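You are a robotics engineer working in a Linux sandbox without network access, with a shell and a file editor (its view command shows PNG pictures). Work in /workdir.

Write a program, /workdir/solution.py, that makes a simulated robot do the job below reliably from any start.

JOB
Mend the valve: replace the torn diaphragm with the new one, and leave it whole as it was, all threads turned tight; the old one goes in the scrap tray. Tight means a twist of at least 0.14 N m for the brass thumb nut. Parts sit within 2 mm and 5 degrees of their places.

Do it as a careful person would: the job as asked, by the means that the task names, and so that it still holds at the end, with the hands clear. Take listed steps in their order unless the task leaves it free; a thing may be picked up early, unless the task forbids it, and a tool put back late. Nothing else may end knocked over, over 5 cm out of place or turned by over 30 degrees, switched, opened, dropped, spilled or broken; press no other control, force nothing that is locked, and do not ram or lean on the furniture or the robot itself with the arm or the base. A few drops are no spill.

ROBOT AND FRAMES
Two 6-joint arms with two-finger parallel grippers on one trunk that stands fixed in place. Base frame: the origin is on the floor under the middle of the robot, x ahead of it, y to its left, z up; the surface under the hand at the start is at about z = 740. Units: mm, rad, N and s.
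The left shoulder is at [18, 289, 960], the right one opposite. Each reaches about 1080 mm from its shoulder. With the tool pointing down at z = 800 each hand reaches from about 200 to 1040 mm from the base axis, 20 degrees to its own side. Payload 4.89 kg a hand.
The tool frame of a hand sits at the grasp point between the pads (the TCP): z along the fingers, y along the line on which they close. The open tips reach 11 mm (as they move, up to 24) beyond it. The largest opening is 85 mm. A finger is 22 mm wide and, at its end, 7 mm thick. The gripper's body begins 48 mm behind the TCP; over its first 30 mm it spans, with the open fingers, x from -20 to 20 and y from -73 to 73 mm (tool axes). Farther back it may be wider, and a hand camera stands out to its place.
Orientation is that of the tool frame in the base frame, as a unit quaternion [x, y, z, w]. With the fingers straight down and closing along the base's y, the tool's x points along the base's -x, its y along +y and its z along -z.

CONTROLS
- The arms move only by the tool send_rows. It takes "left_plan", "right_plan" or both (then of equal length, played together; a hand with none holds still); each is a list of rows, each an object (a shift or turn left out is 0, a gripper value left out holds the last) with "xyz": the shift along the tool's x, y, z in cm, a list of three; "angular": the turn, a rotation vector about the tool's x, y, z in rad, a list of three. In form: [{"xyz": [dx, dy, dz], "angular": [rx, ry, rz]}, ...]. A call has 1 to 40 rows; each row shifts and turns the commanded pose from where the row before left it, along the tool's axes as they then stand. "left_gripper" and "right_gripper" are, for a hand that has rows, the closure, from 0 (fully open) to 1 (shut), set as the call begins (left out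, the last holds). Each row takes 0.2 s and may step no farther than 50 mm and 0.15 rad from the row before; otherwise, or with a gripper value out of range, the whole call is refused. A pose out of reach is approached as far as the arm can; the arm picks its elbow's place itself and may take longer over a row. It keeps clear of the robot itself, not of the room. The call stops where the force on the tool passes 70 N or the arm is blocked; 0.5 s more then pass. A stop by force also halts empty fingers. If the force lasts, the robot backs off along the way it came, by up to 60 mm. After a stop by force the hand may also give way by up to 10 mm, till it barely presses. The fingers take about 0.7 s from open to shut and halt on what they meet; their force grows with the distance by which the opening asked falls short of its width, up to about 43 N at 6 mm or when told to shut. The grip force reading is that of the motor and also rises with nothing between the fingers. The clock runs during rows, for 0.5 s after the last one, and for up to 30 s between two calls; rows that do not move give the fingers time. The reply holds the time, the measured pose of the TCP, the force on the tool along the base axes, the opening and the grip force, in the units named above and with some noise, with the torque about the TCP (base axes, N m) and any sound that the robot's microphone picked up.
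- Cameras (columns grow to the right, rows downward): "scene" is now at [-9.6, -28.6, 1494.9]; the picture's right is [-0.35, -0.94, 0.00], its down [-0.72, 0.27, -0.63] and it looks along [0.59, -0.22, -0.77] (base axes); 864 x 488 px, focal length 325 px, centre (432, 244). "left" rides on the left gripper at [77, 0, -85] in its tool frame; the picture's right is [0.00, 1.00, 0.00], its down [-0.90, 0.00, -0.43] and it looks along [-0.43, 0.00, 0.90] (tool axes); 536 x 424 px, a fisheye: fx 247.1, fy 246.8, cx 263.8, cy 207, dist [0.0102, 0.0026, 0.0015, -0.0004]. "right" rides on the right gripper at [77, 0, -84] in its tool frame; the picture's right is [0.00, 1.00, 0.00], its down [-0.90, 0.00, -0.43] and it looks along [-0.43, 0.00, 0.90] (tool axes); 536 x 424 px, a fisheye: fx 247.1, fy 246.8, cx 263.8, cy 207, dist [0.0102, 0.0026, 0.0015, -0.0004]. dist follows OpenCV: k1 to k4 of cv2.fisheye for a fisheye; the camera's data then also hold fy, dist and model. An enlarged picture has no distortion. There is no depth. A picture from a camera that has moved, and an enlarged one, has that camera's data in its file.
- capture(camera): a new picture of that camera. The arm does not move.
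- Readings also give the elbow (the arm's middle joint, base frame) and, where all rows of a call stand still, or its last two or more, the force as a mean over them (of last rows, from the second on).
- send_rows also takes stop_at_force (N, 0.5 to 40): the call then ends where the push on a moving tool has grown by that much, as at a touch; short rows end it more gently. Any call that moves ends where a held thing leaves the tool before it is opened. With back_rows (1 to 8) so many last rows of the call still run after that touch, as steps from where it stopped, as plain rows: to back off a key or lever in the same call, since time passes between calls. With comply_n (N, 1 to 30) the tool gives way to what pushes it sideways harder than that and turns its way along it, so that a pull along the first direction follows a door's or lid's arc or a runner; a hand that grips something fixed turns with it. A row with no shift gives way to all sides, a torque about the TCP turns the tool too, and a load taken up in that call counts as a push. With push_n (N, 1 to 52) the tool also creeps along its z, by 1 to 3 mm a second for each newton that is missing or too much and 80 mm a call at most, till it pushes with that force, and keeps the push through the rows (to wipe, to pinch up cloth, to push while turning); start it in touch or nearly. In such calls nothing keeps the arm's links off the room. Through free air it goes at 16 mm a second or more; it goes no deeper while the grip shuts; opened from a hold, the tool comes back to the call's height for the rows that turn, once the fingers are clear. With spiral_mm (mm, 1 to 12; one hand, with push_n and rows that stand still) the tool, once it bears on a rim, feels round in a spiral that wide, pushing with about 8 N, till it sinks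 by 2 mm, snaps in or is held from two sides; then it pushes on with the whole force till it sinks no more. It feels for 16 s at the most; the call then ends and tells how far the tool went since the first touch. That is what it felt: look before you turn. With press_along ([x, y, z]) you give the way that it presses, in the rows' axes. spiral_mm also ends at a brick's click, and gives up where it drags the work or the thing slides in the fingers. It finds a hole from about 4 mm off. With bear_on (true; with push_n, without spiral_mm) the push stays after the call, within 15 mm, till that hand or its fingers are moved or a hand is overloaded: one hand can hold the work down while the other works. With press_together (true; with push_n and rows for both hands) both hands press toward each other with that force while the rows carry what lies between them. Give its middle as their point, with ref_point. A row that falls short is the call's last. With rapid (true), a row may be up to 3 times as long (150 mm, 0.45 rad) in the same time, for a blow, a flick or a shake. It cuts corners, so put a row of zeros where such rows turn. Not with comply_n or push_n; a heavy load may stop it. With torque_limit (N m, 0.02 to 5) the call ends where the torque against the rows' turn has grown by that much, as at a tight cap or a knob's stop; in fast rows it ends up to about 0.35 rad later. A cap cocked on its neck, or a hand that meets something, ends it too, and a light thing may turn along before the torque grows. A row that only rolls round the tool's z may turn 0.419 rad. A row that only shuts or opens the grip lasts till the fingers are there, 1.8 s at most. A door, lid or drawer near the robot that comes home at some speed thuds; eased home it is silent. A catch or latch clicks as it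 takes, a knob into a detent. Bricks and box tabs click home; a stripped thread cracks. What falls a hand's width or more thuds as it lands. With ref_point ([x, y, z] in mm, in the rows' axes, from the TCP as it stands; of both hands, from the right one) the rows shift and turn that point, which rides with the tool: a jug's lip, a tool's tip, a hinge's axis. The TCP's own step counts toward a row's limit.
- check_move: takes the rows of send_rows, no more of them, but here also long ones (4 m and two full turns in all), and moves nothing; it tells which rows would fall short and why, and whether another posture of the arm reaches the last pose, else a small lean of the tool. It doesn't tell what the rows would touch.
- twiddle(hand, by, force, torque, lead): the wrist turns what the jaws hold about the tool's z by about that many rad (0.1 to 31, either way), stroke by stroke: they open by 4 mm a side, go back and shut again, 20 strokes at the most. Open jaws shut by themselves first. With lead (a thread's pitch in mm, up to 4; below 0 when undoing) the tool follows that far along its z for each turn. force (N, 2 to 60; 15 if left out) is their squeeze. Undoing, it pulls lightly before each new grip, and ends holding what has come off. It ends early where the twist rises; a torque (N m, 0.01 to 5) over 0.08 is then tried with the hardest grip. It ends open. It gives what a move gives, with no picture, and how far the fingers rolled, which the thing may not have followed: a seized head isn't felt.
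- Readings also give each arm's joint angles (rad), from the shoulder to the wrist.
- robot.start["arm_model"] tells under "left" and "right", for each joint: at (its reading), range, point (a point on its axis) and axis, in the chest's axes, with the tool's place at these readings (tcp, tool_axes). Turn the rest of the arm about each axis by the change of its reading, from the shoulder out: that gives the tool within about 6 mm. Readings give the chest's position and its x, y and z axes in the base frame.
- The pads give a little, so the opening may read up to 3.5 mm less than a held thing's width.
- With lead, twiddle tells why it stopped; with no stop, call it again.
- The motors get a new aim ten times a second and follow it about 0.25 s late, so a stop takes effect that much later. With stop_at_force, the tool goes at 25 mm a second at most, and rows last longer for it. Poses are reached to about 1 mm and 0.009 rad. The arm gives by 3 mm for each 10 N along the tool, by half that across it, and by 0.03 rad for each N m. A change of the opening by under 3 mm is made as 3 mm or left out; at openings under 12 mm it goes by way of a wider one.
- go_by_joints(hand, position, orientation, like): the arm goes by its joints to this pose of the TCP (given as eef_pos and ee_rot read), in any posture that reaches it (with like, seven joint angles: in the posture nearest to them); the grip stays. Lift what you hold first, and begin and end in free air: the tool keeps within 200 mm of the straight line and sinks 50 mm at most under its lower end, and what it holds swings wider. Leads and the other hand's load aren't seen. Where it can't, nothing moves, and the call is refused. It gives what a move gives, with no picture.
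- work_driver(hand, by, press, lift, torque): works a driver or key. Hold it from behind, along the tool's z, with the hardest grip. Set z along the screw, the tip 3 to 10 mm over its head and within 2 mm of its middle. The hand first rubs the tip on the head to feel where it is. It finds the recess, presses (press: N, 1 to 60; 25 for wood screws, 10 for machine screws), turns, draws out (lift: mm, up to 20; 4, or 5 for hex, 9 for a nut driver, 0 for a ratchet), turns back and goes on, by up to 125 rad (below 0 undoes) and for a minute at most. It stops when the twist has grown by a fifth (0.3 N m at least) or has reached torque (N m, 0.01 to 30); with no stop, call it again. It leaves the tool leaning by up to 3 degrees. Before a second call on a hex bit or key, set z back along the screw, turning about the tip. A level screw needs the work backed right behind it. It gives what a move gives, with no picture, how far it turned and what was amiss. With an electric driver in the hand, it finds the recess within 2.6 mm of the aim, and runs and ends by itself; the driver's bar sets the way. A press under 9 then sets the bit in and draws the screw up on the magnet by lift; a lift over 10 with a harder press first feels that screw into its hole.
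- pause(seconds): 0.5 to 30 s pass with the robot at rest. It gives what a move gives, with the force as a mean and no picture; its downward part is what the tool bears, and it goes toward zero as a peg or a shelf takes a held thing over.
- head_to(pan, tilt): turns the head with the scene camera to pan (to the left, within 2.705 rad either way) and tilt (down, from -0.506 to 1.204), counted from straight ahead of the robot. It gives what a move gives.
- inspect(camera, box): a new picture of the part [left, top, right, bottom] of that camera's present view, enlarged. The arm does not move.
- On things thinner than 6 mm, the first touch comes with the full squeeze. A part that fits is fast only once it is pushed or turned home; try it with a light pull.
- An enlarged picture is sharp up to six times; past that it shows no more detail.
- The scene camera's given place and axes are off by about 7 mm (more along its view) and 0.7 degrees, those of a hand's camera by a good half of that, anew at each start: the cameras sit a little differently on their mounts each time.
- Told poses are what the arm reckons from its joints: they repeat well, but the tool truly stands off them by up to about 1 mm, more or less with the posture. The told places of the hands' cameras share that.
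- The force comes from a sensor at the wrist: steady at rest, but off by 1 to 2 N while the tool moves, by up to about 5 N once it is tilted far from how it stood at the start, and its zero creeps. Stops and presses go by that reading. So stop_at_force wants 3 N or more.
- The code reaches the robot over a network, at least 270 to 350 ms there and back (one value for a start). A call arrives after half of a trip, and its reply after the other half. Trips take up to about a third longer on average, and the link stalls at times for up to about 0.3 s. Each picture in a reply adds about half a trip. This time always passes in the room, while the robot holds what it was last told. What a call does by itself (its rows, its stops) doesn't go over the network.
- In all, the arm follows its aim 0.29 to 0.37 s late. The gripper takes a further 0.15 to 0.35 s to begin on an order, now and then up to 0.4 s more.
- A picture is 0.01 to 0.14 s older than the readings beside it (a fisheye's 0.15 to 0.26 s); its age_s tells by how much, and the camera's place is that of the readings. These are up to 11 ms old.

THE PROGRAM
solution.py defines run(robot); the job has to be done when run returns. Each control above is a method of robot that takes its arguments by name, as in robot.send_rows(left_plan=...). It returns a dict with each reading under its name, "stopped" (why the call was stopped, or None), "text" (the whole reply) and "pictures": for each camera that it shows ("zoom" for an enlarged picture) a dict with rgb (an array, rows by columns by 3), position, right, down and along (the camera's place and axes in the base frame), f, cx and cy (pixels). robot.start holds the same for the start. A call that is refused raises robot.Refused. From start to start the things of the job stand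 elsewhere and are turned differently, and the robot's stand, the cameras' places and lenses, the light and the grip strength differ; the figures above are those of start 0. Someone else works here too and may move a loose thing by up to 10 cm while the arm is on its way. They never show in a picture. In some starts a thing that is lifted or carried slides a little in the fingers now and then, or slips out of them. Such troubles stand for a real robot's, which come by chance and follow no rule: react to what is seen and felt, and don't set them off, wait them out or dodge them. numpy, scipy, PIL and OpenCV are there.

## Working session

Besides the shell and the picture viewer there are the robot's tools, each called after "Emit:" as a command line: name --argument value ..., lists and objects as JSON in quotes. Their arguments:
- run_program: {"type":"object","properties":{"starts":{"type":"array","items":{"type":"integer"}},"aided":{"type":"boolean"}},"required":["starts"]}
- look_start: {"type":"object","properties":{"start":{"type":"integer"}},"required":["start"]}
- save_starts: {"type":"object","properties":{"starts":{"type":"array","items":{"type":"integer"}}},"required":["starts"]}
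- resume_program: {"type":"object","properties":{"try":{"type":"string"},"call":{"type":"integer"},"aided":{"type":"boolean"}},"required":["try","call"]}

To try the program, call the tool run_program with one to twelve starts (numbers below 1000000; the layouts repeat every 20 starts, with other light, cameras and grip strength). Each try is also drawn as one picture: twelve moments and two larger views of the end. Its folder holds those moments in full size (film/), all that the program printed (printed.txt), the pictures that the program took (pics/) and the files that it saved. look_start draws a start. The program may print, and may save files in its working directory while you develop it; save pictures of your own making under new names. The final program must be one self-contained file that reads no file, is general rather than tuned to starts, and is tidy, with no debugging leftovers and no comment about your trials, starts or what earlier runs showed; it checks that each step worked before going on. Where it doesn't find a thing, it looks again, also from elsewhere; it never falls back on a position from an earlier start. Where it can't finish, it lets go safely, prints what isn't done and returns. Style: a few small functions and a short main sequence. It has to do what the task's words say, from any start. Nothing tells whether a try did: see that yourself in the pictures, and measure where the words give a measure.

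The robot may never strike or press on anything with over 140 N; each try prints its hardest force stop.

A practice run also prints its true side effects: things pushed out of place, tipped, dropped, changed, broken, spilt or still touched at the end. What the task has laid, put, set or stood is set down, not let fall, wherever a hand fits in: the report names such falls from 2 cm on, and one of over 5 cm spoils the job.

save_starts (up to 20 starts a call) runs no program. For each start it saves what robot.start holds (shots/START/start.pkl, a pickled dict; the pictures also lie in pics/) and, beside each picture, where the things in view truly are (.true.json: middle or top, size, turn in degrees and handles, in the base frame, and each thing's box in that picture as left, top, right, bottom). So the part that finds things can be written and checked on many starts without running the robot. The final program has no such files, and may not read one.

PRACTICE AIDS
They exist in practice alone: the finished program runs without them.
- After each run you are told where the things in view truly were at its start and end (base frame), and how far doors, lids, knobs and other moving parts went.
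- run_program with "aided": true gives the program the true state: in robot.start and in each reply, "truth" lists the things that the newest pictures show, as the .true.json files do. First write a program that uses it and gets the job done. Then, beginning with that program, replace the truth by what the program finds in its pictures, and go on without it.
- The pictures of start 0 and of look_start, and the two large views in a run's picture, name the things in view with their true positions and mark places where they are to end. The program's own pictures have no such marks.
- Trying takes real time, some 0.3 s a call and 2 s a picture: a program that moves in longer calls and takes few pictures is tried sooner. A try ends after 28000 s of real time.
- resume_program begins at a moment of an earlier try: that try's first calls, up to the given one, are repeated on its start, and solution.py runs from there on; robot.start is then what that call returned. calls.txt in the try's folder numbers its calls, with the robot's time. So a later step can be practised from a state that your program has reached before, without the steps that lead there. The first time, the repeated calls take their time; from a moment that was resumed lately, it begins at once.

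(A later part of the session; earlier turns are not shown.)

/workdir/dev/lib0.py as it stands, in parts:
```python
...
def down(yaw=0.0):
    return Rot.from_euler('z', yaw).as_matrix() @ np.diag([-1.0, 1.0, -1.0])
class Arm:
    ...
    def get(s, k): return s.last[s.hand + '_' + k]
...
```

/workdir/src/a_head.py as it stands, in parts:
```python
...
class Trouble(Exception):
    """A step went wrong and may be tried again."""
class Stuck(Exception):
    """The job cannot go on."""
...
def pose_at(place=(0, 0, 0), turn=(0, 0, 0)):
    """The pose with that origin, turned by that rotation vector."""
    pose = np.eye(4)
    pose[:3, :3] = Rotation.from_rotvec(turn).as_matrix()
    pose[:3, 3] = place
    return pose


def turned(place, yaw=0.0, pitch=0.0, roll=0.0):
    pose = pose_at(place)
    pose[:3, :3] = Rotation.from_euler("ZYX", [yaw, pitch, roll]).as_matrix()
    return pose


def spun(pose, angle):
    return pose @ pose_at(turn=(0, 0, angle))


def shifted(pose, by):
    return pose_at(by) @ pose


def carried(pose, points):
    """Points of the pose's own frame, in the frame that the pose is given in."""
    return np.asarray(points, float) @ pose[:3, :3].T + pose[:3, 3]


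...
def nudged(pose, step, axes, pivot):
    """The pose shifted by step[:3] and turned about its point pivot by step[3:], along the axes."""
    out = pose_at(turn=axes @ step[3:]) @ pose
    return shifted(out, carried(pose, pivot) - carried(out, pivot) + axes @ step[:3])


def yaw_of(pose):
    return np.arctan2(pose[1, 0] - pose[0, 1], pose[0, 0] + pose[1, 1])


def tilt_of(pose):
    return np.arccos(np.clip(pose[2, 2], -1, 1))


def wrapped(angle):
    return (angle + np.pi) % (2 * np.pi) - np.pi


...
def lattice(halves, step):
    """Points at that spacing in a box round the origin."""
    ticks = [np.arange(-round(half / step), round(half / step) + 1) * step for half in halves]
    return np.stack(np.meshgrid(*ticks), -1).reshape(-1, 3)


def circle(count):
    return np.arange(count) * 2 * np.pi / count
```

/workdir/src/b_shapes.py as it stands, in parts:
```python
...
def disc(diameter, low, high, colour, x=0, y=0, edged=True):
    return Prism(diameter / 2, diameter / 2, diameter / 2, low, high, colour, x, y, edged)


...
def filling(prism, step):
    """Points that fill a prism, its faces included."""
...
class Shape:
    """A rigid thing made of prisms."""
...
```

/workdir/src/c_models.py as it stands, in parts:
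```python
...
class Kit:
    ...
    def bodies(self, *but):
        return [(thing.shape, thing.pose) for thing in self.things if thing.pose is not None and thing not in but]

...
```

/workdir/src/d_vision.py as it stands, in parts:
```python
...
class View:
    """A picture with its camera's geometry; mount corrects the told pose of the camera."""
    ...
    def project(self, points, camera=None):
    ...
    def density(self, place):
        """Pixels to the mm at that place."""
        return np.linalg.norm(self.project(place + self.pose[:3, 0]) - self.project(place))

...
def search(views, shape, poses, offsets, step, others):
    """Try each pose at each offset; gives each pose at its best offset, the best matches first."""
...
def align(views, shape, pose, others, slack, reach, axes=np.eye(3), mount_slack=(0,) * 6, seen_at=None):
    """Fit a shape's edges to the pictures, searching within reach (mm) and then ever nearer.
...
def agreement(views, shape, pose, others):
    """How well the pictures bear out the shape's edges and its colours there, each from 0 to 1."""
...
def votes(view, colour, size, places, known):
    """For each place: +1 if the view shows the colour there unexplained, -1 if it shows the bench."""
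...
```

```bash
cd /workdir; cat > src/e_arm.py <<'E'
# ---------------------------------------------------------------- the arms

DOWN = np.diag([-1.0, 1.0, -1.0, 1.0])
LEANS = np.radians([-35, 55])  # how far a hand near the bench may pitch, camera down and camera up
WRIST_RANGE = 2.98
FULL_OPENING = 85.0


def tool_at(place, yaw, pitch=0.0, roll=0.0):
    """A pose of the tool; without pitch and roll its fingers point straight down."""
    return turned(place, yaw, pitch, roll) @ DOWN


def tip_reach(opening):
    """How far the finger tips reach beyond the TCP."""
    return np.sqrt(57.15 ** 2 - (opening / 2 - 6.2) ** 2) - 33.1


@lru_cache(None)
def hand_model(opening):
    """The fingers as the camera sees them, points that fill the whole hand, and the room each needs."""
    tip, half = tip_reach(opening), opening / 2
    pads, knuckles = [], []
    for side in (-1, 1):
        pads += [Prism(11, 3.5, 1, tip - 37.5, tip, "dark", 0, side * (half + 3.5)),
                 Prism(7, 3, 1, tip - 37.5, tip - 7, "dark", 0, side * (half + 10))]
        knuckles += [Prism(14, 15, 2, tip - 62, tip - 35, "dark", 0, side * (half + 15))]
    links = [Prism(15, 62 + opening / 8, 2, -58, -40, "dark"), Prism(20, 65 + opening / 10, 2, -95, -58, "dark")]
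    body = [disc(78, -205, -95, "dark"), Prism(10, 14, 2, -126, -85, "dark", -45), Prism(33, 17, 2, -125, -86, "dark", 67)]
    points, room = [], []
    for prisms, step, margin in ((pads, 4, 1.0), (knuckles + links, 7, 3.0), (body, 13, 7.0)):
        points.append(np.vstack([filling(prism, step) for prism in prisms]))
        room.append(np.full(len(points[-1]), margin))
    return Shape(*pads, *knuckles, *links), np.vstack(points), np.concatenate(room)


class Arm:
    """One arm with its hand and camera. load is the part that it holds, and hold that part's pose in the tool."""

    def __init__(self, robot, name):
        self.robot, self.name, self.side = robot, name, 1 if name == "left" else -1
        self.base = np.add(robot.start["chest position"], robot.start["arm_model"][name]["point"][0])
        self.home = tool_at((420, 640 * self.side, 1130), 0)
        self.mount, self.calibrated = np.eye(4), False
        self.load, self.hold, self.width = None, None, None
        self.note(robot.start)

    def note(self, reply):
        """Take in a reply's readings, and tell of a part that has left the fingers."""
        self.pose = pose_at(reply[f"{self.name}_eef_pos"], Rotation.from_quat(reply[f"{self.name}_ee_rot"]).as_rotvec())
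        self.force = np.array(reply.get(f"{self.name}_mean force", reply[f"{self.name}_contact_force"]))
        self.opening, self.stopped = reply[f"{self.name}_opening"], reply["stopped"]
        if self.load and (self.opening < self.width - 4.5 or "left the tool" in (self.stopped or "")):
            part, self.load = self.load, None
            part.pose, part.last_place = None, carried(self.pose @ self.hold, part.shape.middle)
            raise Trouble(f"the {part.name} slipped out of the fingers")
        return reply

    def heading(self, tool):
        """The way that the arm points when the tool is there; the wrist's range is centred on it."""
        x, y, _ = carried(tool, (0, 0, -242)) - self.base
        return np.arctan2(y, x) + self.side * np.arcsin(min(1, 133 / np.hypot(x, y)))

    def coordinates(self, tool):
        """Place, yaw, pitch and roll of a tool pose, the yaw as the wrist gets there."""
        yaw, pitch, roll = Rotation.from_matrix((tool @ DOWN)[:3, :3]).as_euler("ZYX")
        heading = self.heading(tool)
        return np.r_[tool[:3, 3], heading + wrapped(yaw - heading), pitch, roll]

    def wrist_angle(self, tool):
        return self.coordinates(tool)[3] - self.heading(tool)

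    def joints(self, tool):
        """Places along the wrist and the forearm."""
        heading = self.heading(tool)
        across = np.array([-np.sin(heading), np.cos(heading), 0])
        link = np.cross(across, tool[:3, 2])
        wrist = carried(tool, (0, 0, -242))
        knee = wrist + 100 * link / np.linalg.norm(link)
        end = knee + 133 * self.side * across
        return np.array([end, wrist, knee, end + 0.15 * (self.base - end), end + 0.3 * (self.base - end)])

    def reaches(self, tool):
        span = np.linalg.norm(self.joints(tool)[0] - self.base)
        return 220 < span < 802 and abs(self.wrist_angle(tool)) < WRIST_RANGE - 0.35 * tilt_of(tool @ DOWN)

    def between(self, start, goal, step, turn):
        """The poses on the way from start to goal, at most that step and turn apart."""
        a, b = self.coordinates(start), self.coordinates(goal)
        count = max(1, np.linalg.norm((b - a)[:3]) / step, np.linalg.norm((b - a)[3:]) / turn)
        return [tool_at(now[:3], *now[3:]) for now in np.linspace(a, b, int(np.ceil(count)) + 1)[1:]]

    def send(self, rows, opening=None, **options):
        if opening is not None:
            options[f"{self.name}_gripper"] = float(np.clip(1 - opening / FULL_OPENING, 0, 1))
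        self.note(self.robot.send_rows(**{f"{self.name}_plan": rows}, **options))

    def move(self, *goals, step=40.0, **options):
        """Go through the goals in straight lines. False if the hand met something on the way."""
        poses = [self.pose]
        for goal in goals:
            poses += self.between(poses[-1], goal, step, 0.12)
        steps = [np.linalg.inv(a) @ b for a, b in zip(poses, poses[1:])]
        rows = [{"xyz": (s[:3, 3] / 10).tolist(), "angular": Rotation.from_matrix(s[:3, :3]).as_rotvec().tolist()} for s in steps]
        for first in range(0, len(rows), 40):
            self.send(rows[first:first + 40], **options)
            if self.stopped:
                return False
        return True

    def settle(self, goal):
        """Take out what a move has left of the way to the goal."""
        for _ in range(4):
            if np.linalg.norm(self.pose[:3, 3] - goal[:3, 3]) < 0.25:
                return
            self.move(goal)

    def jaws(self, opening):
        self.send([{}], opening)

    def let_go(self, opening):
        if self.load:
            self.load.pose, self.load = self.pose @ self.hold, None
        self.jaws(opening)

    def twist(self, angle, **options):
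        """Turn the hand about its own axis, clockwise from above, following the thread."""
        count = int(np.ceil(abs(angle) / 0.41))
        lead = options.pop("lead", THREAD_PITCH) * angle / (2 * np.pi)
        self.send([{"xyz": [0, 0, lead / 10 / count], "angular": [0, 0, angle / count]}] * count, **options)

    def view(self, picture):
        return View(picture, self.mount, (hand_model(round(self.opening))[0], self.pose))

    def look(self):
        return self.view(self.note(self.robot.capture(camera=self.name))["pictures"][self.name])

    def look_at(self, place, radius):
        """An enlarged picture of the ball round that place."""
        whole = self.look()
        half = int(np.clip(radius * whole.density(place), 45, 200))
        column, row = np.clip(whole.project(place), half, whole.size - half).astype(int).tolist()
        box = [column - half, row - half, column + half, row + half]
        return self.view(self.note(self.robot.inspect(camera=self.name, box=box))["pictures"]["zoom"])


E
cat > src/f_cell.py <<'E'
# ---------------------------------------------------------------- getting about

class Cell:
    """The two arms and what is known of the bench."""

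    def __init__(self, robot):
        self.arms = [Arm(robot, "left"), Arm(robot, "right")]
        self.kit = Kit()


def is_free(kit, arm, tool, opening, *but, margin=0.0):
    """Whether the arm reaches that pose and touches neither the bench nor a known thing there."""
    if not arm.reaches(tool):
        return False
    _, points, needed = hand_model(round(opening))
    places = np.vstack([carried(tool, points), arm.joints(tool)])
    needed = np.r_[needed, np.full(5, 60.0)] + margin
    return np.all(places[:, 2] - BENCH > needed) and np.all(kit.room(places, *but) > needed)


def load_is_free(kit, arm, tool, margin):
    if not arm.load:
        return True
    places = carried(tool @ arm.hold, arm.load.shape.hull)
    return places[:, 2].min() > BENCH + margin and kit.room(places).min() > margin


def at_least(tool, height):
    return shifted(tool, max(0.0, height - tool[2, 3]) * UP)


def travel(cell, arm, goal, opening=None):
    """Go to the goal by the lowest way that is clear, with the other arm out of the way."""
    for other in cell.arms:
        if other is not arm and gap(other.pose[:3, 3], other.home[:3, 3]) > 20:
            if not other.move(at_least(other.pose, 1000), other.home):
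                raise Trouble(f"the {other.name} arm met something")
    widest = max(arm.opening, opening or 0)
    for height in np.arange(min(arm.pose[2, 3], goal[2, 3]), 1150, 12):
        rise, fall = at_least(arm.pose, height), at_least(goal, height)
        way = [rise] + arm.between(rise, fall, 12, 0.15)
        if all(is_free(cell.kit, arm, tool, widest, margin=4) and load_is_free(cell.kit, arm, tool, 5) for tool in way):
            break
    else:
        rise, fall = at_least(arm.pose, 1000), at_least(goal, 1000)
    if not arm.move(rise, fall, goal, step=20 if arm.load else 40, opening=opening):
        raise Trouble(f"the {arm.name} arm met something")
    if np.linalg.norm(arm.pose[:3, 3] - goal[:3, 3]) > 5:
        raise Trouble(f"the {arm.name} arm fell short")


def viewpoint(cell, arm, place, wrist, pitch=0.0, height=55.0):
    """The lowest free pose of the hand over the place, with the wrist turned so; None if out of reach."""
    yaw = arm.heading(tool_at(place, 0)) + wrist
    for more in range(0, 200, 15):
        tool = tool_at(place, yaw, pitch) @ pose_at((0, 0, -height - more))
        if is_free(cell.kit, arm, tool, FULL_OPENING, margin=12):
            return tool
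    return None


# ---------------------------------------------------------------- finding things

STANDING = (3, 3, 0, 0, 0, 0.1)
ANYHOW = (3, 3, 3, 0.15, 0.15, 0.15)


def is_borne_out(edges, colours):
    return edges > 0.5 and colours > 0.45


def calibrate(cell, arm, thing):
    """Find how the camera really sits on the hand, from pictures of one standing thing from all sides."""
    shape, views, seen_at = thing.shape, [], []
    top = carried(thing.pose, (0, 0, shape.hull[:, 2].max()))
    others = cell.kit.bodies(thing) if thing in cell.kit.things else []
    for wrist, pitch, aside in ((0, 0, -25), (0, 0.35, 25), (1.9, 0, 0), (-1.9, 0, 0), (-1.0, -0.25, 0)):
        tool = viewpoint(cell, arm, top + (0, aside, 0), wrist, pitch)
        if tool is None:
            continue
        travel(cell, arm, tool, FULL_OPENING)
        views.append(arm.look_at(top - 15 * UP, min(shape.radius, 45) + 18))
        poses = [spun(thing.pose, angle) for angle in np.radians([-8, -4, 0, 4, 8])]
        best = search(views[-1:], shape, poses, lattice((20, 20, 0), 2), 2, others)[0]
        seen_at.append(align(views[-1:], shape, best, others, (3, 3, 3, 0, 0, 0.05), 2)[0])
    if len(views) >= 3:
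        start = turned((*np.mean(seen_at, axis=0)[:2, 3], thing.pose[2, 3]), yaw_of(seen_at[0]))
        pose, change = align(views, shape, start, others, (8, 8, 1, 0, 0, 0.05), 1.2,
                             mount_slack=(5, 5, 5, 0.01, 0.01, 0.01), seen_at=seen_at)
        if is_borne_out(*agreement(views, shape, pose, others)):
            thing.pose, arm.mount, arm.calibrated = pose, arm.mount @ change, True
            return
    raise Trouble(f"the {arm.name} camera could not be set up on the {thing.name}")


def lookouts(cell, centre):
    """Wide pictures of the bench from one side after another, first near the centre and then farther off."""
    ring = [(-50, 0, 0), (0, 130, -1.2), (0, -130, 1.6), (70, 0, -2.6), (-120, 260, -0.6), (-120, -260, 1.0), (-180, 0, 0)]
    arm = cell.arms[0]
    for x, y, wrist in ring:
        for share in (1.0, 0.9, 0.8):
            place = np.array([centre[0] + x, centre[1] + y, 0]) * share + arm.base * (1 - share)
            tool = viewpoint(cell, arm, np.r_[place[:2], BENCH], wrist, height=240 if arm.calibrated else 330)
            if tool is not None:
                travel(cell, arm, tool, FULL_OPENING)
                yield arm.look()
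                break


def likely_places(kit, thing, views, heights, tried):
    """The places that the views favour for the thing, the best first, but for those already tried."""
    plane = lattice((330, 560, 0), 6) + (650, 0, BENCH)
    places = np.vstack([plane + height * UP for height in heights])
    size = min(thing.shape.radius, 40)
    score = sum(votes(view, thing.colour, size, places, kit.bodies(thing)) for view in views)
    places, score = places[score > 0.5], score[score > 0.5]
    room = kit.room(places, thing)
    score -= 9 * (room < 2) + 0.02 * np.maximum(np.minimum(room, places[:, 2] - BENCH) - heights[0], 0)
    for _ in range(3):
        for place in tried:
            score[np.linalg.norm(places - place, axis=1) < max(size, 20)] = 0
        if score.max(initial=0) <= 0.5:
            return
        best = places[score.argmax()]
        near = np.linalg.norm(places - best, axis=1) < thing.shape.radius
        tried.append(np.average(places[near], axis=0, weights=np.maximum(score[near] - 0.5 * score.max(), 0)))
        yield tried[-1]


def recognise_standing(kit, thing, views, place):
    """The pose of a large thing that stands on the bench near the place, if the views bear it out."""
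    shape, others = thing.shape, kit.bodies(thing)
    step = 4 if shape.radius < 120 else 10
    poses = [turned((0, 0, BENCH), yaw, thing.lean) for yaw in circle(36)]
    poses = [shifted(pose, (place - carried(pose, shape.middle)) * (1, 1, 0)) for pose in poses]
    fits = [align(views, shape, pose, others, (8, 8, 0, 0, 0, 0.1), 2 * step)[0]
            for pose in search(views, shape, poses, lattice((12 * step, 12 * step, 0), step), step, others)[:4]]
    best = max(fits, key=lambda pose: sum(agreement(views, shape, pose, others)))
    edges, colours = agreement(views, shape, best, others)
    return best if edges > 0.15 and colours > 0.5 else None


def find_standing(cell, things, centre):
    """Find large things that stand on the bench, looking from ever more sides."""
    views = []
    for view in lookouts(cell, centre):
        views.append(view)
        for thing in things:
            if thing.pose is None and len(views) > 1:
                places = likely_places(cell.kit, thing, views, [10 if thing.colour != "white" else 130], [])
                found = (recognise_standing(cell.kit, thing, views, place) for place in places)
                thing.pose = next((pose for pose in found if pose is not None), None)
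        if all(thing.pose is not None for thing in things):
            return


def close_looks(cell, arm, place, radius, wrists):
    views = []
    for wrist in wrists:
        tool = viewpoint(cell, arm, place + 0.5 * radius * UP, wrist, height=60)
        if tool is not None:
            travel(cell, arm, tool, FULL_OPENING)
            views.append(arm.look_at(place, radius + 14))
    return views


def orientations(part):
    """Turns that between them come near to every way in which the part may lie."""
    for tilt in np.radians([0, 22, 45, 68, 90, 112, 135, 158, 180]):
        for yaw in circle(max(1, round(18 * np.sin(tilt)))):
            for spin in [0] if part.round else circle(24)[:6]:
                yield spun(turned((0, 0, 0), yaw, tilt), spin)


def recognise_part(kit, part, views, place):
    """The pose of a part that lies in any way near the place, if the views bear it out."""
    shape, others = part.shape, kit.bodies(part)
    step = shape.radius / 8
    poses = [shifted(pose, place - carried(pose, shape.middle)) for pose in orientations(part)]
    best = search(views, shape, poses, lattice([3 * step] * 3, step), step, others)[:6]
    fits = [align(views, shape, pose, others, ANYHOW, 1.5 * step)[0] for pose in best]

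    def merit(pose):
        places = carried(pose, shape.hull)
        air = min(places[:, 2].min() - BENCH, kit.room(places, part).min())
        return sum(agreement(views, shape, pose, others)) - 0.05 * max(abs(air) - 1.5, 0)

    pose = max(fits, key=merit)
    flips = [(0, 0, 0), (np.pi, 0, 0)]
    spins = [0] if part.round else circle(4)
    twins = [spun(nudged(pose, np.r_[0, 0, 0, flip], pose[:3, :3], shape.middle), spin) for flip in flips for spin in spins]
    pose = max((align(views, shape, twin, others, ANYHOW, 1.0)[0] for twin in twins), key=merit)
    return pose if is_borne_out(*agreement(views, shape, pose, others)) else None


def find_part(cell, part):
    """Search the bench and the valve for a part."""
    kit, views, tried = cell.kit, [], []
    part.pose = None
    for view in lookouts(cell, kit.valve.place):
        views.append(view)
        heights = np.arange(0.6 * part.shape.middle[2] + 3, 160, 8)
        for place in likely_places(kit, part, views, heights, tried) if len(views) > 1 else []:
            close = close_looks(cell, cell.arms[0], place, part.shape.radius, (2.1, 0, -2.1))
            part.pose = recognise_part(kit, part, close, place) if len(close) > 1 else None
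            if part.pose is not None:
                return
    raise Stuck(f"the {part.name} is nowhere to be seen")


def confirm(kit, part, views):
    """Whether the views show the part about where it is thought to be; its pose is then made exact."""
    shape, others = part.shape, kit.bodies(part)
    poses = [nudged(part.pose, np.r_[0, 0, 0, 0, 0, yaw], np.eye(3), shape.middle) for yaw in ([0] if part.round else [0, -0.1, 0.1])]
    best = search(views, shape, poses, lattice((5, 5, 0), 1), 1, others)[0]
    slack = (2, 2, 0, 0, 0, 0.05) if len(views) == 1 else (2, 2, 2, 0.05, 0.05, 0.05)
    pose = align(views, shape, best, others, slack, 1.0)[0]
    seen = is_borne_out(*agreement(views, shape, pose, others))
    part.pose = pose if seen else None
    return seen


def check_hold(kit, arm):
    """Measure how the part lies between the fingers now."""
    part, tool = arm.load, arm.pose
    shape, axes, thought = part.shape, tool[:3, :3], tool @ arm.hold
    views = [arm.look_at(carried(thought, shape.middle), shape.radius + 8)]
    for span, pitches in ((1, [0]), (10, np.radians(np.arange(-40, 41, 5)))):
        poses = [nudged(thought, np.r_[0, 0, 0, 0, pitch, 0], axes, shape.middle) for pitch in pitches]
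        best = search(views, shape, poses, lattice((span, 0, span), 1) @ axes.T, 1, [])[0]
        pose = align(views, shape, best, [], (1.5, 0.3, 0.7, 0, 0.03, 0.005), 1.0, axes)[0]
        if is_borne_out(*agreement(views, shape, pose, [])):
            arm.hold = np.linalg.inv(tool) @ pose
            return
    raise Trouble(f"the {part.name} is not as expected in the fingers")


E
```

```text
(no output)
```

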